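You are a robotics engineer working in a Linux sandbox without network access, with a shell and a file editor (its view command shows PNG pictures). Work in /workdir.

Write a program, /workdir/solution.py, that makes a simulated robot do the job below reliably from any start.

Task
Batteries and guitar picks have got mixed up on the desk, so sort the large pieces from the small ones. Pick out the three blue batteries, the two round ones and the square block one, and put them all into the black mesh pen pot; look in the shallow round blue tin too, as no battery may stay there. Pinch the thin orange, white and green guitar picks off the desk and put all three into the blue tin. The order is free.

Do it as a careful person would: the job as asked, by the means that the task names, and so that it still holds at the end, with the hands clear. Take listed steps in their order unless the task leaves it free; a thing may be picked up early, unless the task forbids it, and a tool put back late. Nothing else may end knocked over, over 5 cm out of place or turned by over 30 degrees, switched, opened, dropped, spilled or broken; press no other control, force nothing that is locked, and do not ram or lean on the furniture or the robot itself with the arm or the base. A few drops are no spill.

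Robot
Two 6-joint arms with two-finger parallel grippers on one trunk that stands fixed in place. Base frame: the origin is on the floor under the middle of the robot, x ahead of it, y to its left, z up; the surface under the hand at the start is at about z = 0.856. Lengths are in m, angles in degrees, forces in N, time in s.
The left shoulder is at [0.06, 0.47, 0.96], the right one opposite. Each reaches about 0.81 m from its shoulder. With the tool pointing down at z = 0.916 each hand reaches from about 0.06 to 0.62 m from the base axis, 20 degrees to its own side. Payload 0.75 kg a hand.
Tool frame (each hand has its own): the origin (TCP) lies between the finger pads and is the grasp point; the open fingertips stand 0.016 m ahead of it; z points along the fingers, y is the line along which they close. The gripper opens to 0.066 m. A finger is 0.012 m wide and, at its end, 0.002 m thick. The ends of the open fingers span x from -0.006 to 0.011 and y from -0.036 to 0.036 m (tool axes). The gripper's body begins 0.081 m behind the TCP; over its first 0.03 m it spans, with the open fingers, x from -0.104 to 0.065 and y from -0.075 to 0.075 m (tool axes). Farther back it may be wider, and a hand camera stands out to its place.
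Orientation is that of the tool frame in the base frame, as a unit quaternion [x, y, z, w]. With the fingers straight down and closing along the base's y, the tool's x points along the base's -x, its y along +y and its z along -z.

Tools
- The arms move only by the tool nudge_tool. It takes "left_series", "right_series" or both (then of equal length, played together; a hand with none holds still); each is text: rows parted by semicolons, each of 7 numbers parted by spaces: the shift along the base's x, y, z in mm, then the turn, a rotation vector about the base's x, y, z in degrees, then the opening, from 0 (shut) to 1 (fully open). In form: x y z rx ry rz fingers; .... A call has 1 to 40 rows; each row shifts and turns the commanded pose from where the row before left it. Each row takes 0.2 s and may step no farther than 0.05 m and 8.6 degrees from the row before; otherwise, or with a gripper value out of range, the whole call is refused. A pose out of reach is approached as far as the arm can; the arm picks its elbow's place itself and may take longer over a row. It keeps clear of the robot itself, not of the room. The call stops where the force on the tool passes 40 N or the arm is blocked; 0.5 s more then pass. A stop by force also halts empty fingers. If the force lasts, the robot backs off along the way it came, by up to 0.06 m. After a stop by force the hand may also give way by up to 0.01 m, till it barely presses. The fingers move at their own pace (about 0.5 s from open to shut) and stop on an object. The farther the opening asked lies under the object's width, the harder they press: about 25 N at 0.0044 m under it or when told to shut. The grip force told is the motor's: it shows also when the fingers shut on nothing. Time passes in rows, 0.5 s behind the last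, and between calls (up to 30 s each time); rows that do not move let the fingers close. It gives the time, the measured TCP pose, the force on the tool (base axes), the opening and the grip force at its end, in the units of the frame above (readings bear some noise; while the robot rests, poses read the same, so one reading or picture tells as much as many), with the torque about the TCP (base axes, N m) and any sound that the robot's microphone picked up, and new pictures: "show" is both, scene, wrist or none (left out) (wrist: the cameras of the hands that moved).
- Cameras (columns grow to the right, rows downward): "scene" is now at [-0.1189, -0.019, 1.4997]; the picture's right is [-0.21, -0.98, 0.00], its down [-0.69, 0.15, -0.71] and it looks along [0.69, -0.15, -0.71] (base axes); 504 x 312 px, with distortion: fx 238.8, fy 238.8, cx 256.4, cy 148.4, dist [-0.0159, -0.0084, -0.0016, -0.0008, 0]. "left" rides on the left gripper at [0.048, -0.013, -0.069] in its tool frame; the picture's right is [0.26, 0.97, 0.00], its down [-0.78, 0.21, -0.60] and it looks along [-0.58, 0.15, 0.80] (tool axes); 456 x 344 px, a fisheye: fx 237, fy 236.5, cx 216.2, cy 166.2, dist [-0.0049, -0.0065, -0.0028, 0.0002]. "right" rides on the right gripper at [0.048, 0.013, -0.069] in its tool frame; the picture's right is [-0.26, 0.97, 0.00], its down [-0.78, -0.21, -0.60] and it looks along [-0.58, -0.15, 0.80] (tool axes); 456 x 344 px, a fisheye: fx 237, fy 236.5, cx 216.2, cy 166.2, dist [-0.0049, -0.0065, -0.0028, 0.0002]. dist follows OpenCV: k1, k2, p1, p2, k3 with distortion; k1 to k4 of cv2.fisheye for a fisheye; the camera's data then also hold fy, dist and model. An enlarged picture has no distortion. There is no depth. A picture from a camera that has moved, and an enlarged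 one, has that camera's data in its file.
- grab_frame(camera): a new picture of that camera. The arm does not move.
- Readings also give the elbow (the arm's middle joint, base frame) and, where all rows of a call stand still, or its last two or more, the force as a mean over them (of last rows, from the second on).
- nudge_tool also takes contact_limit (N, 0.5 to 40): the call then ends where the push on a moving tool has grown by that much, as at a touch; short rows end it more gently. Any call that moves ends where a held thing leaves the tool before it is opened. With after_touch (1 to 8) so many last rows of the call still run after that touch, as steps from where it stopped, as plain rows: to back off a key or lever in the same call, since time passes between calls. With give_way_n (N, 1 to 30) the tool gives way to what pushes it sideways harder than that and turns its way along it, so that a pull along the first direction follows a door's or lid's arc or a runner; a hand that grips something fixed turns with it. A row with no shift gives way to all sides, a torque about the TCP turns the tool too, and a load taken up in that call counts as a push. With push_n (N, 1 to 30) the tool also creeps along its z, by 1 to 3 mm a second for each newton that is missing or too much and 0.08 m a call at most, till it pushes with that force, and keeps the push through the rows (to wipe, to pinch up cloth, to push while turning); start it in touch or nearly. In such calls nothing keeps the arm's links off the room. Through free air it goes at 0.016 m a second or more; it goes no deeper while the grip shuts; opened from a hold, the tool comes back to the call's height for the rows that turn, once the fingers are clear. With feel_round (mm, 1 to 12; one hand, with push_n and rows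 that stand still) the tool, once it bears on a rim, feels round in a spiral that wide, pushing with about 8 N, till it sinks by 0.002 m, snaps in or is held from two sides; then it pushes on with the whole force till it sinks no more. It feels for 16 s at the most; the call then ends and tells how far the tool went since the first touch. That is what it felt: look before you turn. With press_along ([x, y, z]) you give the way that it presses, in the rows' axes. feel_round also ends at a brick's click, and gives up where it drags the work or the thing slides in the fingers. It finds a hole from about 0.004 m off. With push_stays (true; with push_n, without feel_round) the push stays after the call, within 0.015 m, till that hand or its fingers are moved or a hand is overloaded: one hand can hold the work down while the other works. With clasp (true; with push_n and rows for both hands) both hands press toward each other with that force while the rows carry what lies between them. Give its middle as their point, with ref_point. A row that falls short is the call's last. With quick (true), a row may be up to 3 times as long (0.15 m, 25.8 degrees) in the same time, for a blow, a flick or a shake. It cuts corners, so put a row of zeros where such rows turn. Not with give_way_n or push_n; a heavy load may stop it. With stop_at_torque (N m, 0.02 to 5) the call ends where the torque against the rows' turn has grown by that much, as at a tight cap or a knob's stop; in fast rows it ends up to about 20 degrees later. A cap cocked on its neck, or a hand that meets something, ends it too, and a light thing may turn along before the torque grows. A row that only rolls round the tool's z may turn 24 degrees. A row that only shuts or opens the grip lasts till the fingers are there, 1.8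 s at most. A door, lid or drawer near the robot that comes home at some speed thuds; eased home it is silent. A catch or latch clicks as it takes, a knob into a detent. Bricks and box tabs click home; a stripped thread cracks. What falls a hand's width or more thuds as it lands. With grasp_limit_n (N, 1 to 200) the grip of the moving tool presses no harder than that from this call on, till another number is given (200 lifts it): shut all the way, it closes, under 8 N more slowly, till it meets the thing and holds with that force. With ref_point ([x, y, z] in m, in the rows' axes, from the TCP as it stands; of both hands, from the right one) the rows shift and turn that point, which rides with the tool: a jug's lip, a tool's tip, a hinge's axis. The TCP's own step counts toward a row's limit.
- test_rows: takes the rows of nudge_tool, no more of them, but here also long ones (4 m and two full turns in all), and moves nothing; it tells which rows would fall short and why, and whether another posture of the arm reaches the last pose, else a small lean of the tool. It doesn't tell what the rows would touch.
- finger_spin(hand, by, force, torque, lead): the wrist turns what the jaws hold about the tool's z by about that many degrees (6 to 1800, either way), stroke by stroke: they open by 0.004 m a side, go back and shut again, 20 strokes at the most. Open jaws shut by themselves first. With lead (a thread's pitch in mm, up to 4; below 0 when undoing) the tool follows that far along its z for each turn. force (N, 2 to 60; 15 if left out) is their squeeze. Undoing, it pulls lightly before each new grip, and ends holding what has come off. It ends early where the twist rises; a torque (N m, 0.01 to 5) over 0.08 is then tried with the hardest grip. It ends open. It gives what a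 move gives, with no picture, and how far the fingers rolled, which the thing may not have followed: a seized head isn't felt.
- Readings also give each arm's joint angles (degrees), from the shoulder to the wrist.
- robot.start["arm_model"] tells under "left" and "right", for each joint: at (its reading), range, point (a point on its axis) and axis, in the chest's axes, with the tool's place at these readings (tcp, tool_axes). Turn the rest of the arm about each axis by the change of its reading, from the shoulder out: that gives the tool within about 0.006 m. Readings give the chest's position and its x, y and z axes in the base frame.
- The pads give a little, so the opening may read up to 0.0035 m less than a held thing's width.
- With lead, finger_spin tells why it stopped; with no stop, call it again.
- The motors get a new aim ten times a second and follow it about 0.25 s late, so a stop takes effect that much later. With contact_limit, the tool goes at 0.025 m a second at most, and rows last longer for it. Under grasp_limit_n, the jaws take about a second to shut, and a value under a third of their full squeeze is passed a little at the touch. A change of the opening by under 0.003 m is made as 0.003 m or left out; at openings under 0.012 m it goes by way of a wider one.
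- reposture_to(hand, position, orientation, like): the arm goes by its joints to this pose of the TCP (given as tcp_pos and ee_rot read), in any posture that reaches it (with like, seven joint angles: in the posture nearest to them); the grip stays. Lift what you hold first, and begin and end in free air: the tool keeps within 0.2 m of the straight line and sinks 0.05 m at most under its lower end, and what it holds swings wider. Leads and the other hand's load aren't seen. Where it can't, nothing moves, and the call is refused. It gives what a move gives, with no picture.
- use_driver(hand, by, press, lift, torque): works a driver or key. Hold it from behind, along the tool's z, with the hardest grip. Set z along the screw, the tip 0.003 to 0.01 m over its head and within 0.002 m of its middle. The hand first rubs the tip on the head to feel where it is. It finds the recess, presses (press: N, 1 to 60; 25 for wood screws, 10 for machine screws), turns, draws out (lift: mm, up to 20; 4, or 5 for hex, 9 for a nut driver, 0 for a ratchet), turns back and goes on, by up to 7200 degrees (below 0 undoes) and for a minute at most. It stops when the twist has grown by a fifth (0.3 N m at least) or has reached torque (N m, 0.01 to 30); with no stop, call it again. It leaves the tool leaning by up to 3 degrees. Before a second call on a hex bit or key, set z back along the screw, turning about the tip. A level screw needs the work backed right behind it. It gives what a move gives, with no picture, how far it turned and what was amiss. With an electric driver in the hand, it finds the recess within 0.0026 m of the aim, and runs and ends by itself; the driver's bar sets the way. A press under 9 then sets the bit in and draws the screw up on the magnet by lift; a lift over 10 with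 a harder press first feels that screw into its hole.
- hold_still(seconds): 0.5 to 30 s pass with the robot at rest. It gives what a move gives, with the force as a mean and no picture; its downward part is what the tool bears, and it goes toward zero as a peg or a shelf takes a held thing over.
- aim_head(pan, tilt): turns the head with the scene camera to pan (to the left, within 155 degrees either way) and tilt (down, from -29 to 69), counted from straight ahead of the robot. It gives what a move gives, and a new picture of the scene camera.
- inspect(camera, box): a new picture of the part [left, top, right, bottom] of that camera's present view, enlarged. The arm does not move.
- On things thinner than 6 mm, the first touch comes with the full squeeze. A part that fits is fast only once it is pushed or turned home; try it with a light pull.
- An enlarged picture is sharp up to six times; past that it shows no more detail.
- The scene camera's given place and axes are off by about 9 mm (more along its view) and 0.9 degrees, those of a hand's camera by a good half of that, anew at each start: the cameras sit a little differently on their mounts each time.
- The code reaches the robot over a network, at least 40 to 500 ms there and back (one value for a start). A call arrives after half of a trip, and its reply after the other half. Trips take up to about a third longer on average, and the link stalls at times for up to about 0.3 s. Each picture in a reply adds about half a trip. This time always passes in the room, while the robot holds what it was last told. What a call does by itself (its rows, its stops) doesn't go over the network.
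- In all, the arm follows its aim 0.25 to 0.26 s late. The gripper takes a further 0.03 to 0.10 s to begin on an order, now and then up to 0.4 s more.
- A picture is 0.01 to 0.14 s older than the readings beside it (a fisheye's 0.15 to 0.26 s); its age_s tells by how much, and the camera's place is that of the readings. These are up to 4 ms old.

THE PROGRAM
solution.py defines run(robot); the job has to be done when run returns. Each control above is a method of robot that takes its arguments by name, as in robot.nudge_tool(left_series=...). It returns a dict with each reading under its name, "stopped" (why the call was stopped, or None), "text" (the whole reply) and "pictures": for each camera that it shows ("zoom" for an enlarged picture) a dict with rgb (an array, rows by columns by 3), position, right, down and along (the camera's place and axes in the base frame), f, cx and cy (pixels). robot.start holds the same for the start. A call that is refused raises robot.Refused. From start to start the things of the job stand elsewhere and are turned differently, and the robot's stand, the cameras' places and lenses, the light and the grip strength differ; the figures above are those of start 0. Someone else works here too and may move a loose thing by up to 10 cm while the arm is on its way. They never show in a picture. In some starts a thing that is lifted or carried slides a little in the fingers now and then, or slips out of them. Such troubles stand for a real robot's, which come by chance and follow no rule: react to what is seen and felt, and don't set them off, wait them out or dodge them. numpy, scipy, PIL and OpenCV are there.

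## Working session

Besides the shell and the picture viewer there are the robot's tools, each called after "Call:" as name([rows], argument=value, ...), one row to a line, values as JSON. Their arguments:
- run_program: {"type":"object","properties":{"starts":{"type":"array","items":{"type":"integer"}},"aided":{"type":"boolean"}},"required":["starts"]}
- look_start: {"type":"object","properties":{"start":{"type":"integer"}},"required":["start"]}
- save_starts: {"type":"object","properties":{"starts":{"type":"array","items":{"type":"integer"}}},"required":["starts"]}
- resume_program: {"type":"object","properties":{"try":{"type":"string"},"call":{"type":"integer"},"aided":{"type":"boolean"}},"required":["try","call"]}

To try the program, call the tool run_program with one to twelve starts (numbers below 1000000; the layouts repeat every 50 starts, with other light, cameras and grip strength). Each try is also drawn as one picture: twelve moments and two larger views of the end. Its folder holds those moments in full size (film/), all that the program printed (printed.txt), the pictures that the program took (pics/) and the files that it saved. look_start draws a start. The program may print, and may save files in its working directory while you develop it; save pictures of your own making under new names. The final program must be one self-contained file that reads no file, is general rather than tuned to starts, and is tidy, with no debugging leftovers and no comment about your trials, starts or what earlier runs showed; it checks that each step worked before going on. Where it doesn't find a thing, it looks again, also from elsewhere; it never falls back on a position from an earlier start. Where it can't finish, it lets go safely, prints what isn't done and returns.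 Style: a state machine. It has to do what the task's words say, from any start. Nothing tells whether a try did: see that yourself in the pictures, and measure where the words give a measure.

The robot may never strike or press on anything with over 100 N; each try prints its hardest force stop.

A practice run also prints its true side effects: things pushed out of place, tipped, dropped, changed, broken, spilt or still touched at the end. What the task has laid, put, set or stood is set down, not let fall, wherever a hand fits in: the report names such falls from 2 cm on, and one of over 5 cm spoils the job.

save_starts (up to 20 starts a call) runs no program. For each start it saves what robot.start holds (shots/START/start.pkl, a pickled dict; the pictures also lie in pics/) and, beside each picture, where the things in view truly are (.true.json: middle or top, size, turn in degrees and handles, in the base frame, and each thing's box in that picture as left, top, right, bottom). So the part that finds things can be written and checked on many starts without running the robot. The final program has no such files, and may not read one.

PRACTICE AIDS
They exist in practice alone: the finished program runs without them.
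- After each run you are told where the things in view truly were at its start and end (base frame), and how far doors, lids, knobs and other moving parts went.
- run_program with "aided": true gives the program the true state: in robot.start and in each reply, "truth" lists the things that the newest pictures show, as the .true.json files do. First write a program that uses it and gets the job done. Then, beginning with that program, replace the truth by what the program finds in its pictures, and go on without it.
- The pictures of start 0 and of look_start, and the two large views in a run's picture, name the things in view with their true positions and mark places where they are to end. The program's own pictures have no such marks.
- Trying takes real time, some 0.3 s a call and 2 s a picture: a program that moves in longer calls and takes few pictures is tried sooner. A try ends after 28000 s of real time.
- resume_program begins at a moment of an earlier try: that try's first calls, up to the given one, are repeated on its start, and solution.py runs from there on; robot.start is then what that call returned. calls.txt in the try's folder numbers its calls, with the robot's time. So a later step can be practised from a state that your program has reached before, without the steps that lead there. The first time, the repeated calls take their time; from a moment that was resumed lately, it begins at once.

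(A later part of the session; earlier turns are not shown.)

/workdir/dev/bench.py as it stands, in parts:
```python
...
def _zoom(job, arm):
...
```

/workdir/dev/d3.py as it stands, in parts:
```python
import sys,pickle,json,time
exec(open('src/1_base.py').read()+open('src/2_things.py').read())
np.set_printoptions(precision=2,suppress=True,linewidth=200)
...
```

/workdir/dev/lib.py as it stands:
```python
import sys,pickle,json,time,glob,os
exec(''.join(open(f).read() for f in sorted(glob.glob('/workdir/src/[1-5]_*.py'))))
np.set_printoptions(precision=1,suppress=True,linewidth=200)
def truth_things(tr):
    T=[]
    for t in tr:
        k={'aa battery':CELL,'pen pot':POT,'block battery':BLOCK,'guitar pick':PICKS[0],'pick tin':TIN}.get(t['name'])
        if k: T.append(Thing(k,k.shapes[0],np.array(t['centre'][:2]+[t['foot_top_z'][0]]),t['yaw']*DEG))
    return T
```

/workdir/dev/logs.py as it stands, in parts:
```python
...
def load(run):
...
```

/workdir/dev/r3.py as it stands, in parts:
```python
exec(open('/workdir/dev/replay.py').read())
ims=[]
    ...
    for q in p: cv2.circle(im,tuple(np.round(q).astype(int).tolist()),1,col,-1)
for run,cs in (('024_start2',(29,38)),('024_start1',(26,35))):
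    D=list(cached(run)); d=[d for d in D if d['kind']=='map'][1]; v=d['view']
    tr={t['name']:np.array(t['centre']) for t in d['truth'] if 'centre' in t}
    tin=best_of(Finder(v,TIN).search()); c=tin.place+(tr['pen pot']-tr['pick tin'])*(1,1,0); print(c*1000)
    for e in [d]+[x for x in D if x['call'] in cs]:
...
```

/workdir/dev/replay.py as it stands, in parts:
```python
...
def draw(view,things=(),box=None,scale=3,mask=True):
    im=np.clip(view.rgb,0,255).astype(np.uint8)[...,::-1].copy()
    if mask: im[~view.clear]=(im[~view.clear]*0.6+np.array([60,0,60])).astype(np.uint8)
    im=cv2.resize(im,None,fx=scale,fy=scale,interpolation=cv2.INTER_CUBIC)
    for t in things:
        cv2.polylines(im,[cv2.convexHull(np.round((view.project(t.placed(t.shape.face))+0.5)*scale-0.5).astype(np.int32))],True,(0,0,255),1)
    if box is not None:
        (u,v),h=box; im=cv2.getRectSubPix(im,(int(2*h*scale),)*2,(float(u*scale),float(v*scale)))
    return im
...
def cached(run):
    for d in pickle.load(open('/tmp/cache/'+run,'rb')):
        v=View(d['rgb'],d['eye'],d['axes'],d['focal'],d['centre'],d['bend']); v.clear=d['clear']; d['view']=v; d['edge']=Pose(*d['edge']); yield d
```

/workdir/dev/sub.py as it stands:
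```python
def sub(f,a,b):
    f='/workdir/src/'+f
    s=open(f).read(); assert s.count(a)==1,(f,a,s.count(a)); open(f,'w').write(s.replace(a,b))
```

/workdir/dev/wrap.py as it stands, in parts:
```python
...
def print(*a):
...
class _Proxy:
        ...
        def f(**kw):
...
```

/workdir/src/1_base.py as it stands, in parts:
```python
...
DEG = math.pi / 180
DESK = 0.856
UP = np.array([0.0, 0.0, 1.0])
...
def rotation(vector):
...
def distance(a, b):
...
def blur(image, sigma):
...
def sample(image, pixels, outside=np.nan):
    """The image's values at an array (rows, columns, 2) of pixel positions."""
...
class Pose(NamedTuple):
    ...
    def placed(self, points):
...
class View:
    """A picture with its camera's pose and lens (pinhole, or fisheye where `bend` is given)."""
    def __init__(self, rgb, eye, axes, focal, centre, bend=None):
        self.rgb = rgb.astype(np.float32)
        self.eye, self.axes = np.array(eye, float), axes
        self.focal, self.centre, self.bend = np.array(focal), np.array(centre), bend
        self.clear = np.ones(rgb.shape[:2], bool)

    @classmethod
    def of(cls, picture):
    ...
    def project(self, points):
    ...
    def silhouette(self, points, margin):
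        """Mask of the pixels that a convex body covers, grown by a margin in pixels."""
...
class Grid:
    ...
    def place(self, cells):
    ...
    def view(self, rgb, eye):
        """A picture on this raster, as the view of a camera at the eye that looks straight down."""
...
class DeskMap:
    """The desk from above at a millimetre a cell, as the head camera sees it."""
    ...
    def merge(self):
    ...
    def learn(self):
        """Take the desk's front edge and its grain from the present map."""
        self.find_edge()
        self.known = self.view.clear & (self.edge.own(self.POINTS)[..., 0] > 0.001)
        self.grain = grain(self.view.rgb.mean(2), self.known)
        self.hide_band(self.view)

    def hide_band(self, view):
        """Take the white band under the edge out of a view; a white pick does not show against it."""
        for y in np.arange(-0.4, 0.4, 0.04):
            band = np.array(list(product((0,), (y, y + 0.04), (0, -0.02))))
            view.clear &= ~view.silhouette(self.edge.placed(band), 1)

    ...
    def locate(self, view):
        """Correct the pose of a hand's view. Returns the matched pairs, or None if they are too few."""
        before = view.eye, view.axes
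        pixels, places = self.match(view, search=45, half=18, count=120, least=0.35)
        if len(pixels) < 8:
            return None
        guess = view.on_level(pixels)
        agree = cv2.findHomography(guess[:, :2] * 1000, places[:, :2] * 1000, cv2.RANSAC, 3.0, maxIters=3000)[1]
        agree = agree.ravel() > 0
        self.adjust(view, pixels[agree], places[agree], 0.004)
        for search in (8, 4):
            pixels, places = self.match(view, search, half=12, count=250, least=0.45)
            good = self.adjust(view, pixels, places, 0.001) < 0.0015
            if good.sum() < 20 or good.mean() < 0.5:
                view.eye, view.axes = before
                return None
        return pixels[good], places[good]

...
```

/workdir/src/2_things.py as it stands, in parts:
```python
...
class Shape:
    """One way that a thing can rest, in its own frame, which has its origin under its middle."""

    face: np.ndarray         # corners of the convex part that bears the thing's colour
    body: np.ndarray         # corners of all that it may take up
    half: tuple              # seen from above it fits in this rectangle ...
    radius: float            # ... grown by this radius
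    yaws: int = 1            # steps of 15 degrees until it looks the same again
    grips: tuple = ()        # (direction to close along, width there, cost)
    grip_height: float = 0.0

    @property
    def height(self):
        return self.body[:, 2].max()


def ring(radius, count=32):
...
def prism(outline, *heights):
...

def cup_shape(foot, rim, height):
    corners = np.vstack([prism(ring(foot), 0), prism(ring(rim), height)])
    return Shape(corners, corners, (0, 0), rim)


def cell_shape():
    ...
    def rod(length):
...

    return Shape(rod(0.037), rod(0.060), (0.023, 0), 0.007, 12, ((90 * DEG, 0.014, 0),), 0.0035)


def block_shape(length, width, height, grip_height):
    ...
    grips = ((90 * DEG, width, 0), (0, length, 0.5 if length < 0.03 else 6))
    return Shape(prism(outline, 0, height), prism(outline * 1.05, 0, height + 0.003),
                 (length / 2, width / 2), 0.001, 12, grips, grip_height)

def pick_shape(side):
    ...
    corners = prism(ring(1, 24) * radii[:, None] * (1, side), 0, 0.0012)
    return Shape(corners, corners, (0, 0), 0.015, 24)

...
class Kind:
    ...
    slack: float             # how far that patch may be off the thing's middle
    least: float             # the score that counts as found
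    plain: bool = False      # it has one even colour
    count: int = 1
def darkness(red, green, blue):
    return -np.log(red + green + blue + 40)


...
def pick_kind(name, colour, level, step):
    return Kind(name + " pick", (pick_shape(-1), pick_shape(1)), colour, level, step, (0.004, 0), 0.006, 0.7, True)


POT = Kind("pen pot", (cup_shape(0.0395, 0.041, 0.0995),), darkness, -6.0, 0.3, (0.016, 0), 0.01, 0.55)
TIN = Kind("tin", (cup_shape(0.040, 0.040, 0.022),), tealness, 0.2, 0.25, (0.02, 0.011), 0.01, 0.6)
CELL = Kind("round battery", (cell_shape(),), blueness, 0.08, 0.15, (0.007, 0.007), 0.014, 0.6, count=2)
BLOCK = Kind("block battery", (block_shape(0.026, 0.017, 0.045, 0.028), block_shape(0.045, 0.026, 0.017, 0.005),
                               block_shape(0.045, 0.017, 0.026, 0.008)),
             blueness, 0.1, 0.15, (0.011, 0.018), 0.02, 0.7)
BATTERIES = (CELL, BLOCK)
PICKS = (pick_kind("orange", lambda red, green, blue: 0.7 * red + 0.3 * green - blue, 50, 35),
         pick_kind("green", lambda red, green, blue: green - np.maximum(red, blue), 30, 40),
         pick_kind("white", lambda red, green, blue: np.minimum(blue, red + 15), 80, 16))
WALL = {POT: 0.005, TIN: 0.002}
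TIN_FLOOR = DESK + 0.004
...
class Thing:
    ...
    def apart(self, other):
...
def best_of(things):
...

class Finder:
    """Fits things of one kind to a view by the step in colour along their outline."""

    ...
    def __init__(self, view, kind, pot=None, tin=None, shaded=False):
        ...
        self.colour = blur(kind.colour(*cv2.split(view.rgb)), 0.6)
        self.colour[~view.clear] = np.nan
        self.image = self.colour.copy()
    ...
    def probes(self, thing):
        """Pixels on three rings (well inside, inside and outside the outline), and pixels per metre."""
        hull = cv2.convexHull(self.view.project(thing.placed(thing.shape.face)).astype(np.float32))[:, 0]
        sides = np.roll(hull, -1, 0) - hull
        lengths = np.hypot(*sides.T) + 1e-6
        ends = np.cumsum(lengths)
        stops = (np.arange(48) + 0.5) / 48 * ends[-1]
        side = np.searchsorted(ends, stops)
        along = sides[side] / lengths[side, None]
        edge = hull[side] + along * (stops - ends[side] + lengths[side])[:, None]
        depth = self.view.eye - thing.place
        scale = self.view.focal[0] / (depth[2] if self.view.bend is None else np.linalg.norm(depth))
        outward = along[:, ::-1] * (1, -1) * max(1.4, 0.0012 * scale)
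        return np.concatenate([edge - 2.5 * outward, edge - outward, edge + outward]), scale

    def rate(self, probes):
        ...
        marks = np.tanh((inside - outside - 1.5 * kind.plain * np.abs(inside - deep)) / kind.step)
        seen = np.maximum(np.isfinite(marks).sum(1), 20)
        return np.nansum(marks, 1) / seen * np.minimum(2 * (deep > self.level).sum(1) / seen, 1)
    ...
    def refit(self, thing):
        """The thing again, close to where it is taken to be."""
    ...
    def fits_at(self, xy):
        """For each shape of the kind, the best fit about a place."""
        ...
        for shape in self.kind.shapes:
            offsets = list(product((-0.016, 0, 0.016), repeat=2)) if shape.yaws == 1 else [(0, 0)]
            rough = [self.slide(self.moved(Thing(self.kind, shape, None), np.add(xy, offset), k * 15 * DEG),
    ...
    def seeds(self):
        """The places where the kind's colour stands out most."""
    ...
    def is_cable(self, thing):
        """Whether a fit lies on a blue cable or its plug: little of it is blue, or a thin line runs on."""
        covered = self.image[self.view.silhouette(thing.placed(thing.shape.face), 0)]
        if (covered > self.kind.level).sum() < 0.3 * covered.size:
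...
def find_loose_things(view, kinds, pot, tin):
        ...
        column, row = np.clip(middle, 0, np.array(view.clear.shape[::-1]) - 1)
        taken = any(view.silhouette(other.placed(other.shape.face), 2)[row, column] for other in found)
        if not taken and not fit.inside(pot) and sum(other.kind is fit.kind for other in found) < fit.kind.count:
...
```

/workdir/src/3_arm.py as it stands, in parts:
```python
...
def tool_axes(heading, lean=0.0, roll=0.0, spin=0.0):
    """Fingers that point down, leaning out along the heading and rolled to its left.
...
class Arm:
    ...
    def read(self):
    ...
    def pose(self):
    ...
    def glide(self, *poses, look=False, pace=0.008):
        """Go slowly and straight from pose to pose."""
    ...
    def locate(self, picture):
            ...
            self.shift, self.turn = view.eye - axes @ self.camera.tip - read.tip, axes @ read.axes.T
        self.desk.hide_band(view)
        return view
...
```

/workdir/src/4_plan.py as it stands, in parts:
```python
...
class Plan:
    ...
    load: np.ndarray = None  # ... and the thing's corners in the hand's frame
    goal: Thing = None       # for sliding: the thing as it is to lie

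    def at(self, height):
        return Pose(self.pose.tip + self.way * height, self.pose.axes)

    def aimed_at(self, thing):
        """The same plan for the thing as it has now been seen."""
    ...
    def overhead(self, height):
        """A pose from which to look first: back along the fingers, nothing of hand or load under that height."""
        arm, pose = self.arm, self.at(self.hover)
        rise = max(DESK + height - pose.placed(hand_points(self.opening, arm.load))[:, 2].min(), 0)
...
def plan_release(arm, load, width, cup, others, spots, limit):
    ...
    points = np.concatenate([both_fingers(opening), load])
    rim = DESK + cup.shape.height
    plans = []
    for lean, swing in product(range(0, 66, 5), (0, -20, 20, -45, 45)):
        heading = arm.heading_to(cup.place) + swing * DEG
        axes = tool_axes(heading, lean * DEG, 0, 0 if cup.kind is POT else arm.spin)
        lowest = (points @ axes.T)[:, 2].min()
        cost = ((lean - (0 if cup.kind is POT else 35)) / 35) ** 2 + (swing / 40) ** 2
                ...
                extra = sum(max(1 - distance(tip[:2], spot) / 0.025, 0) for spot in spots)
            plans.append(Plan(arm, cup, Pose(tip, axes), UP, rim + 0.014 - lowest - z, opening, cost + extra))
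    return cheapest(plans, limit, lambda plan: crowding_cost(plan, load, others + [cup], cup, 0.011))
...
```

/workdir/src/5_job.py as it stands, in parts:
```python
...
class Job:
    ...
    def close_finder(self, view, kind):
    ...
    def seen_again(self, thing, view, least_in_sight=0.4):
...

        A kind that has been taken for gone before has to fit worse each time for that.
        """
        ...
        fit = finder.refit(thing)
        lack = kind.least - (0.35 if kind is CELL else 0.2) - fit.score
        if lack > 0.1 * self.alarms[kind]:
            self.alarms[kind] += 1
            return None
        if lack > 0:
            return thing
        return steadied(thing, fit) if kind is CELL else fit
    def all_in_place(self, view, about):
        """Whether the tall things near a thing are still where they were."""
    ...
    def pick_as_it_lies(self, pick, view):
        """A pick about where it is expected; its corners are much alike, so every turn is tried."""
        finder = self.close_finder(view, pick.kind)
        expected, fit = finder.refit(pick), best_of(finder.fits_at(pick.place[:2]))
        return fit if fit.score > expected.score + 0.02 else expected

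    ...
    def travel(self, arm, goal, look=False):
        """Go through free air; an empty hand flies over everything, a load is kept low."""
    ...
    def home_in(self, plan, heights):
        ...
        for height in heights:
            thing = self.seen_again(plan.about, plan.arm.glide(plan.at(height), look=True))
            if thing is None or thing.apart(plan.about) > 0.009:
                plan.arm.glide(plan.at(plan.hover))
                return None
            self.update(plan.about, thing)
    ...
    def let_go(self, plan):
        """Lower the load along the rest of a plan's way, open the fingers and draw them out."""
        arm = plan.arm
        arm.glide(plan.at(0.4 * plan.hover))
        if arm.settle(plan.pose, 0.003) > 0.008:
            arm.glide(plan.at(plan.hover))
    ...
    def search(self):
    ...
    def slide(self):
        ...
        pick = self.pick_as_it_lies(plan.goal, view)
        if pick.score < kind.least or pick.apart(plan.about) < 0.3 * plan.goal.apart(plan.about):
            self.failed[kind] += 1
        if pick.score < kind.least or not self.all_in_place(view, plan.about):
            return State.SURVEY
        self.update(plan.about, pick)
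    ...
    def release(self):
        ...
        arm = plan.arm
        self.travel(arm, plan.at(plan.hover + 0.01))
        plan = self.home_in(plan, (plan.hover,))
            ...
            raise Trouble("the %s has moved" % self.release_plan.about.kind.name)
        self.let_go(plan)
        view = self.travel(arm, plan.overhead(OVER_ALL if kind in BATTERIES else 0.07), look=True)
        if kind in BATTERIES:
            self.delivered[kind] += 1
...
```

View /workdir/dev/t.png

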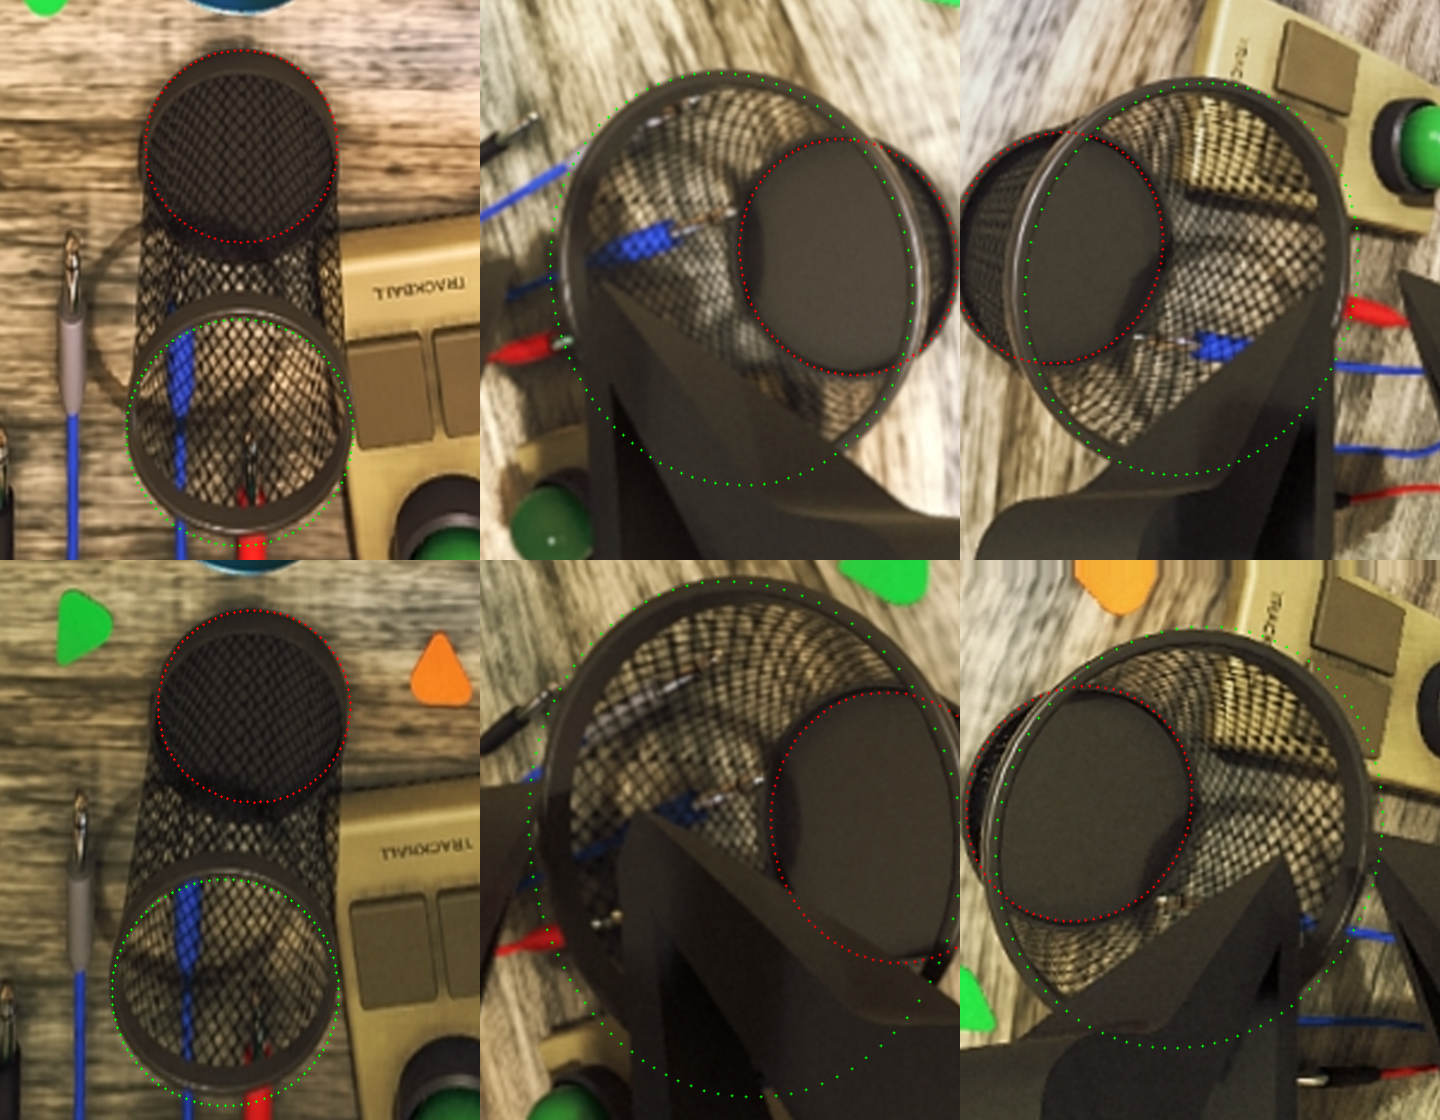

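```bash
cd /workdir && ls runs | tr '\n' ' '; cat > dev/r4.py <<'E'
exec(open('/workdir/dev/replay.py').read())
P=dict(a.split('=') for a in sys.argv[1:]); G=lambda k,d: float(P.get(k,d))/1000
FOOT=prism(ring(G('rf',39.5)),0,G('hf',10)); RIM=prism(ring(G('rr',40.3)),G('z0',90),G('z1',96)); HOLE=[prism(ring(G('ri',37.5)),z) for z in (G('z2',89),G('z1',96))]
class PF(Finder):
    def probes(self,thing):
        depth=self.view.eye-thing.place
        scale=self.view.focal[0]/(depth[2] if self.view.bend is None else np.linalg.norm(depth))
        hl=lambda f: cv2.convexHull(self.view.project(thing.placed(f)).astype(np.float32))[:,0]
        hulls=[(hl(FOOT),1),(hl(RIM),1)]
        if G('hole',1): 
            h=cv2.intersectConvexConvex(*map(hl,HOLE))[1]
            if h is not None: hulls.append((cv2.convexHull(h)[:,0],-1))
        out=[]
        for hull,sg in hulls:
            sides=np.roll(hull,-1,0)-hull; lengths=np.hypot(*sides.T)+1e-6; ends=np.cumsum(lengths)
            stops=(np.arange(48)+0.5)/48*ends[-1]; side=np.searchsorted(ends,stops)
            along=sides[side]/lengths[side,None]; edge=hull[side]+along*(stops-ends[side]+lengths[side])[:,None]
            o=along[:,::-1]*(1,-1)*max(G('px',1.8)*1000,G('px',1.8)*scale)*sg
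            out.append([edge-2.5*o,edge-o,edge+o])
        return np.concatenate(out,1).reshape(-1,2),scale
for run in sorted(os.listdir('/tmp/cache')):
    D=list(cached(run)); d=[d for d in D if d['kind']=='map'][1]; v=d['view']
    tr={t['name']:np.array(t['centre']) for t in d['truth'] if 'centre' in t}
    tin=best_of(Finder(v,TIN).search()); c=tin.place+(tr['pen pot']-tr['pick tin'])*(1,1,0); pot=Thing(POT,POT.shapes[0],c)
    s=run
    for e in [d]+[x for x in D if x['kind']=='map'][-1:]:
        F=PF(e['view'],POT); fits=[f for xy in F.seeds() for f in F.fits_at(xy)]
        t=best_of(f for f in fits if f.apart(pot)<0.008); w=best_of(f for f in fits if f.apart(pot)>=0.008)
        s+=' | map %s %.2f wrong %.2f(%.0f)'%(t and (t.place-c)[:2]*1000,t.score if t else 0,w.score,w.apart(pot)*1000)
    print(s); s=''
    for e in D:
        if run.startswith('024') and e['call'] in {'024_start2':(28,29,37,38),'024_start1':(25,26,34,35)}.get(run,()):
            F=PF(e['view'],POT); f=F.refit(pot); w=max(F.refit(replace(pot,place=c+np.append(o,0))).score for o in np.concatenate([ring(0.03,8),ring(0.06,8)]))
            s+='   %s %.2f/%.2f'%((f.place-c)[:2]*1000,f.score,w)
    if s: print(s)
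E
python dev/r4.py hole=0; python dev/r4.py hole=1
```

```text
003_start0 004_start0 005_start0 006_start0 007_start0 008_start0 009_start1 009_start2 009_start4 009_start5 009_start6 009_start7 010_start0 011_start0 012_start1 012_start2 012_start3 012_start4 013_start1 013_start4 014_start1 015_start1 015_start4 016_start1 016_start3 017_start1 017_start3 018_start1 018_start3 019_start3 020_start3 021_start3 022_start3 023_start0 023_start1 023_start2 023_start3 024_start1 024_start10 024_start2 023_start0 | map [-0.5 -1. ] 0.60 wrong 0.50(448) | map [-0.5 -3.3] 0.59 wrong 0.58(475)
023_start1 | map [-0.8 -2.4] 0.71 wrong 0.42(404) | map [ 0.5 -1.9] 0.67 wrong 0.42(385)
023_start2 | map [ 0.1 -0.8] 0.68 wrong 0.50(503) | map [2.4 0.7] 0.61 wrong 0.51(503)
023_start3 | map [1.2 1.5] 0.64 wrong 0.38(204) | map [2.4 3. ] 0.60 wrong 0.37(205)
024_start1 | map [-0.9 -2.3] 0.71 wrong 0.42(385) | map [-0.9 -2.3] 0.71 wrong 0.42(385)
   [ 0.1 -1.4] 0.77/0.24   [ 0.  -1.8] 0.81/0.36   [ 0.  -1.3] 0.78/0.26   [ 0.  -0.8] 0.80/0.33
024_start10 | map None 0.00 wrong 0.69(526) | map None 0.00 wrong 0.69(526)
024_start2 | map [-0.1 -1. ] 0.70 wrong 0.48(502) | map [-0.1 -1. ] 0.70 wrong 0.48(502)
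   [ 0.2 -0.5] 0.76/0.46   [ 0. -1.] 0.82/0.40   [0.5 0. ] 0.82/0.23   [0. 0.] 0.77/0.32
023_start0 | map [ 1.3 -0.5] 0.47 wrong 0.50(448) | map [-2. -1.] 0.46 wrong 0.58(475)
023_start1 | map [-0.8 -1.9] 0.66 wrong 0.42(404) | map [ 0.6 -1.7] 0.65 wrong 0.42(385)
023_start2 | map [-0.1 -0.5] 0.58 wrong 0.50(503) | map [2.4 0.8] 0.55 wrong 0.51(503)
023_start3 | map [-0.5  3. ] 0.46 wrong 0.38(204) | map [1.4 4. ] 0.46 wrong 0.37(205)
024_start1 | map [-0.6 -1.7] 0.66 wrong 0.42(385) | map [-0.6 -1.7] 0.66 wrong 0.42(385)
   [ 0.  -1.3] 0.69/0.24   [-0.5 -1.6] 0.72/0.35   [ 0.  -1.3] 0.69/0.26   [-0.2 -1. ] 0.70/0.25
024_start10 | map [0.3 0.8] 0.47 wrong 0.69(526) | map [0.3 0.8] 0.47 wrong 0.69(526)
024_start2 | map [-0.1 -1. ] 0.60 wrong 0.48(502) | map [-0.1 -1. ] 0.60 wrong 0.48(502)
   [-0.2 -0.2] 0.64/0.39   [ 0. -1.] 0.69/0.21   [0.2 0. ] 0.69/0.21   [-1.   0.3] 0.65/0.32
```

```bash
cd /workdir && cat > dev/cache0.py <<'E'
# first map of older runs, from their pictures alone
exec(open('/workdir/dev/replay.py').read())
os.makedirs('/tmp/maps',exist_ok=True)
def pic(f):
    p=json.load(open(f[:-4]+'.json')); p['rgb']=cv2.imread(f)[...,::-1].copy(); return p
for run in sys.argv[1:]:
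    fs=sorted(glob.glob('runs/'+run+'/pics/*_zoom.png')); fs=[f for f in fs if json.load(open(f[:-4]+'.json'))['position'][2]>1.4][:6]
    D=DeskMap.__new__(DeskMap); D.tilt=np.eye(3); D.tiles=[View.of(pic(f)) for f in fs]; D.merge(); v=D.view
    s=int(run.split('start')[1])%50; tr=[t for f in glob.glob(f'shots/{s}/pics/*.true.json') for t in json.load(open(f))['things']]
    pickle.dump([dict(call=0,kind='map',rgb=v.rgb.round().astype(np.uint8),eye=v.eye,axes=v.axes,focal=v.focal,centre=v.centre,bend=v.bend,clear=v.clear,edge=(0,0),truth=tr)]*2,open('/tmp/cache/'+run,'wb'))
E
python dev/cache0.py 009_start4 009_start5 009_start6 009_start7
cat > dev/r4.py <<'E'
exec(open('/workdir/dev/replay.py').read())
P=dict(a.split('=') for a in sys.argv[1:]); G=lambda k,d: float(P.get(k,d))/1000
FOOT=prism(ring(0.0395),0,0.010); RIM=prism(ring(0.0403),0.090,0.096)
class PF(Finder):
    def __init__(s,*a):
        super().__init__(*a); k=int(G('cl',3)*1000)
        s.image=blur(cv2.morphologyEx(darkness(*cv2.split(s.view.rgb)),cv2.MORPH_OPEN,np.ones((k,k))),0.6); s.image[~s.view.clear]=np.nan
    def probes(self,thing):
        depth=self.view.eye-thing.place
        scale=self.view.focal[0]/(depth[2] if self.view.bend is None else np.linalg.norm(depth))
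        hl=lambda f: cv2.convexHull(self.view.project(thing.placed(f)).astype(np.float32))[:,0]
        out=[]
        for hull,m in [(hl(FOOT),1),(hl(RIM),1)]+[(hl(FOOT),3)]*int(G('wide',0)*1000):
            sides=np.roll(hull,-1,0)-hull; lengths=np.hypot(*sides.T)+1e-6; ends=np.cumsum(lengths)
            stops=(np.arange(48)+0.5)/48*ends[-1]; side=np.searchsorted(ends,stops)
            along=sides[side]/lengths[side,None]; edge=hull[side]+along*(stops-ends[side]+lengths[side])[:,None]
            o=along[:,::-1]*(1,-1)*max(G('px',1.8)*1000,G('px',1.8)*scale)*m
            out.append([edge-2.5*o,edge-o,edge+o])
        return np.concatenate(out,1).reshape(-1,2),scale
    def rate(self, probes):
        deep, inside, outside = np.split(sample(self.image, probes), 3, axis=1)
        marks = np.tanh((inside - outside) / (G('st',0.3)*1000))
        return np.nansum(marks, 1) / np.maximum(np.isfinite(marks).sum(1), marks.shape[1]*0.42)
s=''
for run in sorted(os.listdir('/tmp/cache')):
    D=list(cached(run)); d=[d for d in D if d['kind']=='map'][1]; v=d['view']
    tr={t['name']:np.array(t['centre']) for t in d['truth'] if 'centre' in t}
    tin=best_of(Finder(v,TIN).search()); c=tin.place+(tr['pen pot']-tr['pick tin'])*(1,1,0); pot=Thing(POT,POT.shapes[0],c)
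    for e in [d]+[x for x in D if x['kind']=='map'][2:][-1:]:
        F=PF(e['view'],POT); fits=[f for xy in F.seeds() for f in F.fits_at(xy)]
        t=F.refit(pot); w=best_of(f for f in fits if f.apart(pot)>=0.02); n=max(F.slide(replace(pot,place=c+np.append(o,0)),0.003).score for o in ring(0.011,12))
        s+=' %.2f/%.2f/%.2f%s'%(t.score,n,w.score,'' if best_of(fits).apart(t)<0.002 else '!')
    for e in D:
        if run.startswith('024') and e['call'] in {'024_start2':(28,38),'024_start1':(25,35)}.get(run,()):
            F=PF(e['view'],POT); f=F.refit(pot); w=max(F.refit(replace(pot,place=c+np.append(o,0))).score for o in np.concatenate([ring(0.03,8),ring(0.06,8)]))
            s+=' h%.2f/%.2f'%(f.score,w)
print(P,s)
E
export OMP_NUM_THREADS=1; (python dev/r4.py cl=1; python dev/r4.py cl=3; python dev/r4.py cl=3 st=0.15)& (python dev/r4.py cl=3 wide=1; python dev/r4.py cl=1 st=0.15 px=2.5; python dev/r4.py cl=3 wide=1 st=0.2 px=2.2); wait
```

```text
{'cl': '1'}  0.67/0.28/0.37 0.63/0.38/0.39! 0.59/0.35/0.38! 0.75/0.43/0.39 0.60/0.29/0.42 0.59/0.29/0.42 0.71/0.37/0.34 0.67/0.24/0.33 0.68/0.35/0.41 0.61/0.29/0.41 0.64/0.25/0.38 0.60/0.38/0.37 0.71/0.37/0.34 h0.77/0.25 h0.79/0.33 0.62/0.37/0.43! 0.70/0.41/0.43 h0.76/0.33 h0.77/0.31
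{'cl': '3', 'wide': '1'}  0.85/0.38/0.49 0.75/0.38/0.46 0.74/0.42/0.45 0.84/0.64/0.43 0.79/0.37/0.54 0.73/0.33/0.57 0.82/0.54/0.49 0.69/0.34/0.49 0.81/0.44/0.47 0.67/0.33/0.47 0.78/0.40/0.49 0.72/0.53/0.49 0.83/0.54/0.49 h0.78/0.66 h0.82/0.31 0.77/0.51/0.63 0.81/0.50/0.48 h0.80/0.50 h0.84/0.29
{'cl': '3'}  0.78/0.23/0.36 0.66/0.31/0.39! 0.66/0.28/0.37! 0.77/0.48/0.37 0.73/0.23/0.44 0.71/0.25/0.45 0.76/0.38/0.33 0.68/0.21/0.32! 0.75/0.32/0.40! 0.67/0.23/0.41 0.71/0.23/0.38 0.65/0.37/0.37 0.77/0.38/0.33 h0.73/0.23 h0.80/0.29 0.69/0.37/0.43! 0.75/0.39/0.41 h0.75/0.31 h0.79/0.28
{'cl': '1', 'st': '0.15', 'px': '2.5'}  0.88/0.39/0.53 0.81/0.49/0.57! 0.77/0.48/0.60! 0.91/0.48/0.54 0.77/0.35/0.59 0.79/0.38/0.60 0.90/0.50/0.52 0.77/0.32/0.50 0.82/0.55/0.56! 0.72/0.43/0.54! 0.82/0.37/0.49 0.78/0.44/0.49 0.90/0.50/0.51 h0.92/0.32 h0.95/0.39 0.83/0.48/0.54 0.82/0.60/0.56! h0.88/0.57 h0.95/0.37
{'cl': '3', 'st': '0.15'}  0.93/0.30/0.45 0.81/0.40/0.49! 0.81/0.35/0.48! 0.92/0.50/0.49 0.85/0.29/0.54 0.83/0.29/0.54 0.89/0.50/0.43 0.80/0.27/0.41! 0.85/0.41/0.50! 0.76/0.30/0.50 0.86/0.29/0.46 0.78/0.43/0.45 0.89/0.49/0.44! h0.89/0.31 h0.90/0.37 0.82/0.45/0.53! 0.85/0.50/0.51 h0.85/0.47 h0.90/0.34
{'cl': '3', 'wide': '1', 'st': '0.2', 'px': '2.2'}  0.95/0.49/0.61 0.86/0.46/0.51 0.85/0.51/0.50 0.94/0.68/0.49 0.87/0.45/0.64 0.78/0.39/0.68 0.91/0.62/0.62 0.74/0.39/0.63 0.88/0.52/0.54 0.74/0.39/0.54 0.87/0.49/0.55 0.80/0.61/0.55 0.91/0.62/0.62 h0.89/0.76 h0.90/0.34 0.87/0.57/0.71 0.88/0.60/0.54 h0.86/0.42 h0.92/0.36
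```

```bash
cd /workdir && python - <<'E'
import sys; sys.path.insert(0,'/workdir/dev')
from sub import sub
f='2_things.py'
sub(f,'''    face: np.ndarray         # corners of the convex part that bears the thing's colour
''','''    faces: tuple             # corners of each convex part that bears the thing's colour
''')
sub(f,'''def cup_shape(foot, rim, height):
    corners = np.vstack([prism(ring(foot), 0), prism(ring(rim), height)])
    return Shape(corners, corners, (0, 0), rim)
''','''def cup_shape(radius, *bands):
    """A cup is known by the solid bands of its wall, each given by its lower and upper height."""
    return Shape(tuple(prism(ring(radius), *band) for band in bands), prism(ring(radius), 0, bands[-1][1]),
                 (0, 0), radius)
''')
sub(f,"return Shape(rod(0.037), rod(0.060),","return Shape((rod(0.037),), rod(0.060),")
sub(f,"return Shape(prism(outline, 0, height), prism(","return Shape((prism(outline, 0, height),), prism(")
sub(f,"return Shape(corners, corners, (0, 0), 0.015, 24)","return Shape((corners,), corners, (0, 0), 0.015, 24)")
sub(f,'''    return -np.log(red + green + blue + 40)
''','''    """High on what is dark and solid; a mesh's wires are too thin to count."""
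    return -np.log(cv2.morphologyEx(red + green + blue, cv2.MORPH_CLOSE, np.ones((3, 3))) + 40)
''')
sub(f,'''POT = Kind("pen pot", (cup_shape(0.0395, 0.041, 0.0995),), darkness, -6.0, 0.3, (0.016, 0), 0.01, 0.55)
TIN = Kind("tin", (cup_shape(0.040, 0.040, 0.022),),''','''POT = Kind("pen pot", (cup_shape(0.040, (0, 0.01), (0.089, 0.0965)),), darkness, -6.0, 0.12, (0.016, 0.01), 0.01, 0.62)
TIN = Kind("tin", (cup_shape(0.040, (0, 0.022)),),''')
sub(f,'''        """Pixels on three rings (well inside, inside and outside the outline), and pixels per metre."""
        hull = cv2.convexHull(self.view.project(thing.placed(thing.shape.face)).astype(np.float32))[:, 0]
        sides = np.roll(hull, -1, 0) - hull
        lengths = np.hypot(*sides.T) + 1e-6
        ends = np.cumsum(lengths)
        stops = (np.arange(48) + 0.5) / 48 * ends[-1]
        side = np.searchsorted(ends, stops)
        along = sides[side] / lengths[side, None]
        edge = hull[side] + along * (stops - ends[side] + lengths[side])[:, None]
        depth = self.view.eye - thing.place
        scale = self.view.focal[0] / (depth[2] if self.view.bend is None else np.linalg.norm(depth))
        outward = along[:, ::-1] * (1, -1) * max(1.4, 0.0012 * scale)
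        return''','''        """Pixels on three rings (well inside, inside and outside the outline), and pixels per metre."""
        outlines = [outline_of(self.view.project(thing.placed(face))) for face in thing.shape.faces]
        edge, outward = np.concatenate(outlines, axis=1)
        depth = self.view.eye - thing.place
        scale = self.view.focal[0] / (depth[2] if self.view.bend is None else np.linalg.norm(depth))
        outward *= max(1.4, 0.0012 * scale)
        return''')
sub(f,'''class Finder:
''','''def outline_of(pixels):
    """Evenly spaced points on the convex hull of some pixels, and the outward normals there."""
    hull = cv2.convexHull(pixels.astype(np.float32))[:, 0]
    sides = np.roll(hull, -1, 0) - hull
    lengths = np.hypot(*sides.T) + 1e-6
    ends = np.cumsum(lengths)
    stops = (np.arange(48) + 0.5) / 48 * ends[-1]
    side = np.searchsorted(ends, stops)
    along = sides[side] / lengths[side, None]
    return hull[side] + along * (stops - ends[side] + lengths[side])[:, None], along[:, ::-1] * (1, -1)


class Finder:
''')
sub(f,"np.maximum(np.isfinite(marks).sum(1), 20)","np.maximum(np.isfinite(marks).sum(1), 0.42 * marks.shape[1])")
sub(f,"thing.placed(thing.shape.face), 0)]","thing.placed(thing.shape.faces[0]), 0)]")
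sub(f,"other.placed(other.shape.face), 2)","other.placed(other.shape.faces[0]), 2)")
s=open('dev/replay.py').read().replace("t.placed(t.shape.face)","t.placed(t.shape.faces[-1])"); open('dev/replay.py','w').write(s)
E
cat > dev/r4.py <<'E'
exec(open('/workdir/dev/replay.py').read())
for run in sorted(os.listdir('/tmp/cache')):
    s=run
    D=list(cached(run)); d=[d for d in D if d['kind']=='map'][1]; v=d['view']
    tr={t['name']:np.array(t['centre']) for t in d['truth'] if 'centre' in t}
    tin=best_of(Finder(v,TIN).search()); c=tin.place+(tr['pen pot']-tr['pick tin'])*(1,1,0); pot=Thing(POT,POT.shapes[0],c)
    for e in [d]+[x for x in D if x['kind']=='map'][2:][-1:]:
        F=Finder(e['view'],POT); S=F.seeds(); fits=[f for xy in S for f in F.fits_at(xy)]
        t=F.refit(pot); w=best_of(f for f in fits if f.apart(pot)>=0.02); b=best_of(fits)
        s+=' | true %.2f best %.2f %s wrong %.2f seed %s'%(t.score,b.score,(b.place-c)[:2]*1000,w.score,min((S-c[:2])*1000,key=np.linalg.norm))
    for e in D:
        if run.startswith('024') and e['call'] in {'024_start2':(28,29,38),'024_start1':(25,26,35)}.get(run,()):
            F=Finder(e['view'],POT); f=F.refit(pot); w=max(F.refit(replace(pot,place=c+np.append(o,0))).score for o in np.concatenate([ring(0.03,8),ring(0.06,8)]))
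            s+=' h%.2f/%.2f'%(f.score,w)
    print(s)
E
python dev/r4.py
```

```text
009_start4 | true 0.90 best 0.90 [0.9 1.5] wrong 0.46 seed [18.1 -2.2]
009_start5 | true 0.79 best 0.78 [1.5 0.7] wrong 0.46 seed [20.9 -4.8]
009_start6 | true 0.79 best 0.79 [2.9 0.1] wrong 0.45 seed [24.7 -2.6]
009_start7 | true 0.90 best 0.90 [3.8 0.9] wrong 0.49 seed [21.4  5. ]
023_start0 | true 0.78 best 0.78 [-0.3 -0.4] wrong 0.54 seed [18.6 -6.6] | true 0.76 best 0.76 [ 1.3 -2.7] wrong 0.55 seed [ -1.  -22.4]
023_start1 | true 0.90 best 0.90 [-1.1 -2. ] wrong 0.43 seed [15.4 -8. ] | true 0.79 best 0.79 [ 0.5 -1.6] wrong 0.40 seed [-16.1  -4.1]
023_start2 | true 0.85 best 0.85 [ 0.1 -1.2] wrong 0.46 seed [18.3 -2.7] | true 0.75 best 0.75 [1.5 0. ] wrong 0.48 seed [-25.   -6.6]
023_start3 | true 0.80 best 0.80 [1.4 1.5] wrong 0.42 seed [18.5 -1.5] | true 0.75 best 0.75 [2.5 2.8] wrong 0.44 seed [-20.9  -7.4]
024_start1 | true 0.90 best 0.90 [-0.9 -1.8] wrong 0.41 seed [15.4 -7.8] h0.91/0.32 h0.91/0.33 h0.94/0.30
024_start10 | true 0.81 best 0.81 [-2.9  0.9] wrong 0.52 seed [19.  -1.1]
024_start2 | true 0.86 best 0.86 [-0.3 -1. ] wrong 0.47 seed [17.3 -4.4] h0.86/0.47 h0.89/0.32 h0.85/0.35
```

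```bash
cd /workdir && python - <<'E'
import sys; sys.path.insert(0,'/workdir/dev')
from sub import sub
f='1_base.py'
sub(f,'''        self.clear = np.ones(rgb.shape[:2], bool)
''','''        self.clear = np.ones(rgb.shape[:2], bool)       # where it shows the room
        self.band = np.zeros(rgb.shape[:2], bool)       # where it shows the white band under the desk's edge
''')
sub(f,"self.hide_band(self.view)","self.mark_band(self.view)")
sub(f,'''    def hide_band(self, view):
        """Take the white band under the edge out of a view; a white pick does not show against it."""
''','''    def mark_band(self, view):
''')
sub(f,"view.clear &= ~view.silhouette(self.edge.placed(band), 1)","view.band |= view.silhouette(self.edge.placed(band), 1)")
sub(f,'''        agree = cv2.findHomography(guess[:, :2] * 1000, places[:, :2] * 1000, cv2.RANSAC, 3.0, maxIters=3000)[1]
        agree = agree.ravel() > 0
''','''        warp, agree = cv2.findHomography(guess[:, :2] * 1000, places[:, :2] * 1000, cv2.RANSAC, 3.0, maxIters=3000)
        if warp is None:
            return None
        agree = agree.ravel() > 0
''')
sub('3_arm.py',"self.desk.hide_band(view)","self.desk.mark_band(view)")
f='2_things.py'
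sub(f,'''    least: float             # the score that counts as found
''','''    least: float             # the score that counts as found ...
    again: float             # ... and as still there, in a hand's view
''')
sub(f,"(0.004, 0), 0.006, 0.7, True)","(0.004, 0), 0.006, 0.7, 0.5,\n                plain=True)")
sub(f,'''POT = Kind("pen pot", (cup_shape(0.040, (0, 0.01), (0.089, 0.0965)),), darkness, -6.0, 0.12, (0.016, 0.01), 0.01, 0.62)''',
'''POT = Kind("pen pot", (cup_shape(0.040, (0, 0.01), (0.089, 0.0965)),),
           darkness, -6.0, 0.12, (0.016, 0.01), 0.008, 0.6, 0.55)''')
sub(f,"(0.02, 0.011), 0.01, 0.6)","(0.02, 0.011), 0.008, 0.6, 0.45)")
sub(f,"(0.007, 0.007), 0.014, 0.6, count=2)","(0.007, 0.007), 0.014, 0.6, 0.25, count=2)")
sub(f,"(0.011, 0.018), 0.02, 0.7)","(0.011, 0.018), 0.02, 0.7, 0.5)")
sub(f,'''PICKS = (pick_kind("orange", lambda red, green, blue: 0.7 * red + 0.3 * green - blue, 50, 35),
         pick_kind("green", lambda red, green, blue: green - np.maximum(red, blue), 30, 40),
         pick_kind("white", lambda red, green, blue: np.minimum(blue, red + 15), 80, 16))
''','''ORANGE = pick_kind("orange", lambda red, green, blue: 0.7 * red + 0.3 * green - blue, 50, 35)
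GREEN = pick_kind("green", lambda red, green, blue: green - np.maximum(red, blue), 30, 40)
WHITE = pick_kind("white", lambda red, green, blue: np.minimum(blue, red + 15), 80, 16)
PICKS = (ORANGE, GREEN, WHITE)
''')
sub(f,"self.colour[~view.clear] = np.nan","self.colour[~view.clear | (view.band & (kind is WHITE))] = np.nan")
sub(f,"list(product((-0.016, 0, 0.016), repeat=2))","list(product(np.linspace(-0.032, 0.032, 5), repeat=2))")
f='4_plan.py'
sub(f,'''    goal: Thing = None       # for sliding: the thing as it is to lie
''','''    goal: Thing = None       # for sliding: the thing as it is to lie
    aside: float = 0.0       # the spin that gives the hand's camera a good view
''')
sub(f,'''    def aimed_at(self, thing):''','''    def looking_from(self, height):
        return Pose(self.at(height).tip, self.pose.axes @ rotation(-UP * self.aside))

    def aimed_at(self, thing):''')
sub(f,"arm, pose = self.arm, self.at(self.hover)","arm, pose = self.arm, self.looking_from(self.hover)")
sub(f,'''        axes = tool_axes(heading, lean * DEG, 0, 0 if cup.kind is POT else arm.spin)
''','''        axes = tool_axes(heading, lean * DEG, 0, spin)
''')
sub(f,'''    rim = DESK + cup.shape.height
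''','''    rim = DESK + cup.shape.height
    spin = 0 if cup.kind is POT else arm.spin
''')
sub(f,"rim + 0.014 - lowest - z, opening, cost + extra))","rim + 0.014 - lowest - z, opening, cost + extra,\n                              aside=arm.spin - spin))")
f='5_job.py'
sub(f,'''        lack = kind.least - (0.35 if kind is CELL else 0.2) - fit.score
        if lack > 0.1 * self.alarms[kind]:
            self.alarms[kind] += 1
            return None
        if lack > 0:
''','''        if fit.score < kind.again - 0.1 * self.alarms[kind]:
            self.alarms[kind] += 1
            return None
        if fit.score < kind.again:
''')
sub(f,"A kind that has been taken for gone before has to fit worse each time for that.","What has been taken for gone since the last delivery has to fit worse each time for that.")
sub(f,'''        """A pick about where it is expected; its corners are much alike, so every turn is tried."""
        finder = self.close_finder(view, pick.kind)
        expected, fit = finder.refit(pick), best_of(finder.fits_at(pick.place[:2]))
''','''        """A pick near where it is expected; its corners are much alike, so every turn is tried."""
        finder, xy = self.close_finder(view, pick.kind), pick.place[:2]
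        places = [xy] + [seed for seed in finder.seeds() if 0.004 < distance(seed, xy) < 0.05][:2]
        expected, fit = finder.refit(pick), best_of(fit for place in places for fit in finder.fits_at(place))
''')
sub(f,"plan.arm.glide(plan.at(height), look=True))\n            if thing is None or","plan.arm.glide(plan.looking_from(height), look=True))\n            if thing is None or")
sub(f,'''                plan.arm.glide(plan.at(plan.hover))
                return None''','''                plan.arm.glide(plan.looking_from(plan.hover))
                return None''')
sub(f,"        arm.glide(plan.at(0.4 * plan.hover))\n","        arm.glide(plan.at(plan.hover), plan.at(0.4 * plan.hover))\n")
sub(f,"self.travel(arm, plan.at(plan.hover + 0.01))","self.travel(arm, plan.looking_from(plan.hover + 0.01))")
sub(f,'''        self.let_go(plan)
        view = self.travel''','''        self.let_go(plan)
        self.alarms.clear()
        view = self.travel''')
sub(f,'''        if pick.score < kind.least or pick.apart(plan.about) < 0.3 * plan.goal.apart(plan.about):
            self.failed[kind] += 1
        if pick.score < kind.least or not self.all_in_place(view, plan.about):
''','''        found = pick.score > kind.again + 0.1
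        if not found or pick.apart(plan.about) < 0.3 * plan.goal.apart(plan.about):
            self.failed[kind] += 1
        if not found or not self.all_in_place(view, plan.about):
''')
s=open('dev/cache.py').read().replace("clear=v.clear,","clear=v.clear,band=v.band,"); open('dev/cache.py','w').write(s)
s=open('dev/replay.py').read().replace("v.clear=d['clear'];","v.clear=d['clear']; v.band=d.get('band',v.band);"); open('dev/replay.py','w').write(s)
E
cat > dev/slides.py <<'E'
import re,sys,glob,numpy as np
pat=r'(\w+?)(\d)\(([-\d.]+),([-\d.]+),(-?\d+);([-\d.]+)\)'
rows=[]
for f in sorted(g for a in sys.argv[1:] for g in glob.glob(f'/workdir/runs/{a}*/trace.txt')):
    st=None
    for l in open(f):
        if '== ' in l: st=l.split()[2]
        if st=='SLIDE' and ' seen ' in l and re.search('white|green|orang',l): a=re.findall(pat,l)[-1]
        if st=='SLIDE' and ' lies ' in l:
            g,r=re.findall(pat,l); A,G,R=(np.array(x[2:5],float) for x in (a,g,r)); d=G[:2]-A[:2]; L=np.linalg.norm(d); u=d/L; e=R[:2]-G[:2]
            w=lambda x:(x+180)%360-180
            rows.append((f.split('/')[-2],l.split()[0],g[0],L,-e@u,e[0]*u[1]-e[1]*u[0],w(G[2]-A[2]),w(R[2]-G[2]),float(r[5]),float(l.split()[-1])))
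for r in rows:
    if '-v' in sys.argv or r[8]<0.7 or abs(r[4])>7 or r[4]<-1.5 or abs(r[5])>7 or abs(r[7])>30: print('%s %s %s len %.0f lag %.1f side %.1f turn %.0f err %.0f score %.2f over %.1f'%r)
last=np.array([r[3:] for r in rows if r[9]>3 and r[8]>0.6]); print('n',len(rows),'last strokes',len(last),'lag',np.sort(last[:,1]).round(1),'over',np.sort(last[:,6]))
E
python dev/slides.py 023 -v; rm /tmp/cache/023*; export OMP_NUM_THREADS=1; python dev/cache.py 023_start0 023_start1 & python dev/cache.py 023_start2 023_start3; wait
```

```text
023_start0 [80] white len 130 lag -1.8 side 5.2 turn 82 err -10 score 1.00 over -13.5
023_start0 [87] white len 43 lag 0.8 side -2.9 turn 33 err -5 score 0.99 over -8.2
023_start0 [92] white len 21 lag 3.8 side 0.9 turn 12 err -2 score 1.00 over 9.4
023_start0 [117] orang len 130 lag 7.4 side -4.0 turn 80 err -9 score 0.99 over -27.9
023_start0 [124] orang len 60 lag 1.9 side 4.4 turn 50 err -3 score 0.98 over -0.9
023_start0 [131] orang len 13 lag 1.0 side -0.5 turn 4 err 1 score 0.98 over 11.5
023_start0 [154] green len 130 lag 7.6 side -0.5 turn -80 err 9 score 1.00 over -28.9
023_start0 [159] green len 62 lag -0.6 side -4.1 turn -47 err 8 score 0.98 over -8.8
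023_start0 [164] green len 21 lag 4.1 side -2.1 turn -11 err 5 score 0.95 over 8.7
023_start1 [91] white len 99 lag 9.5 side 1.6 turn 17 err 2 score 1.00 over -13.2
023_start1 [96] white len 26 lag 3.0 side -0.5 turn -5 err 0 score 1.00 over 9.5
023_start1 [118] green len 130 lag 2.2 side -4.5 turn -79 err 8 score 0.93 over -76.3
023_start1 [123] green len 80 lag 9.5 side -2.9 turn -68 err 8 score 0.96 over -12.1
023_start1 [136] green len 25 lag 5.9 side -1.5 turn -23 err 9 score 0.85 over 7.8
023_start1 [161] orang len 130 lag 8.4 side 7.6 turn -1 err -67 score 0.05 over -98.2
023_start1 [174] orang len 131 lag 7.2 side 1.7 turn -4 err -3 score 0.98 over -55.0
023_start1 [179] orang len 52 lag 5.1 side 1.7 turn 2 err -2 score 0.98 over -9.4
023_start1 [184] orang len 22 lag 3.5 side -0.1 turn 1 err -2 score 0.96 over 9.0
023_start2 [121] white len 58 lag 7.8 side 0.4 turn 46 err 168 score 0.22 over -11.7
023_start2 [134] white len 25 lag 5.2 side 0.9 turn 27 err -4 score 0.95 over 9.2
023_start2 [159] orang len 97 lag -2.6 side 1.9 turn -78 err 2 score 0.93 over -2.0
023_start2 [164] orang len 15 lag 0.5 side 0.0 turn -7 err 8 score 0.63 over 11.9
023_start2 [177] green len 130 lag 0.6 side -6.4 turn -60 err 10 score 0.98 over -28.7
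023_start2 [182] green len 24 lag 2.6 side -2.5 turn -10 err 2 score 0.96 over -6.5
023_start2 [187] green len 19 lag 3.0 side -0.6 turn -3 err 3 score 0.97 over 9.5
023_start3 [79] orang len 126 lag -15.9 side -5.7 turn 82 err 0 score -0.00 over -0.1
023_start3 [92] orang len 69 lag 2.5 side -7.5 turn 54 err -8 score 0.99 over -12.7
023_start3 [97] orang len 25 lag 3.8 side 0.5 turn 15 err -1 score 0.99 over 9.3
023_start3 [120] white len 60 lag 3.3 side -0.3 turn 23 err -4 score 1.00 over -7.8
023_start3 [125] white len 20 lag 3.1 side 1.0 turn 3 err 2 score 1.00 over 9.3
023_start3 [149] green len 130 lag 5.4 side -1.8 turn 42 err -13 score 0.97 over -40.4
023_start3 [154] green len 36 lag 0.0 side 0.8 turn 13 err -1 score 0.94 over -4.8
023_start3 [159] green len 17 lag 2.0 side 1.0 turn 3 err 3 score 0.95 over 10.4
n 33 last strokes 12 lag [0.5 1.  2.  3.  3.  3.1 3.5 3.8 3.8 4.1 5.2 5.9] over [ 7.8  8.7  9.   9.2  9.3  9.3  9.4  9.5  9.5 10.4 11.5 11.9]
```

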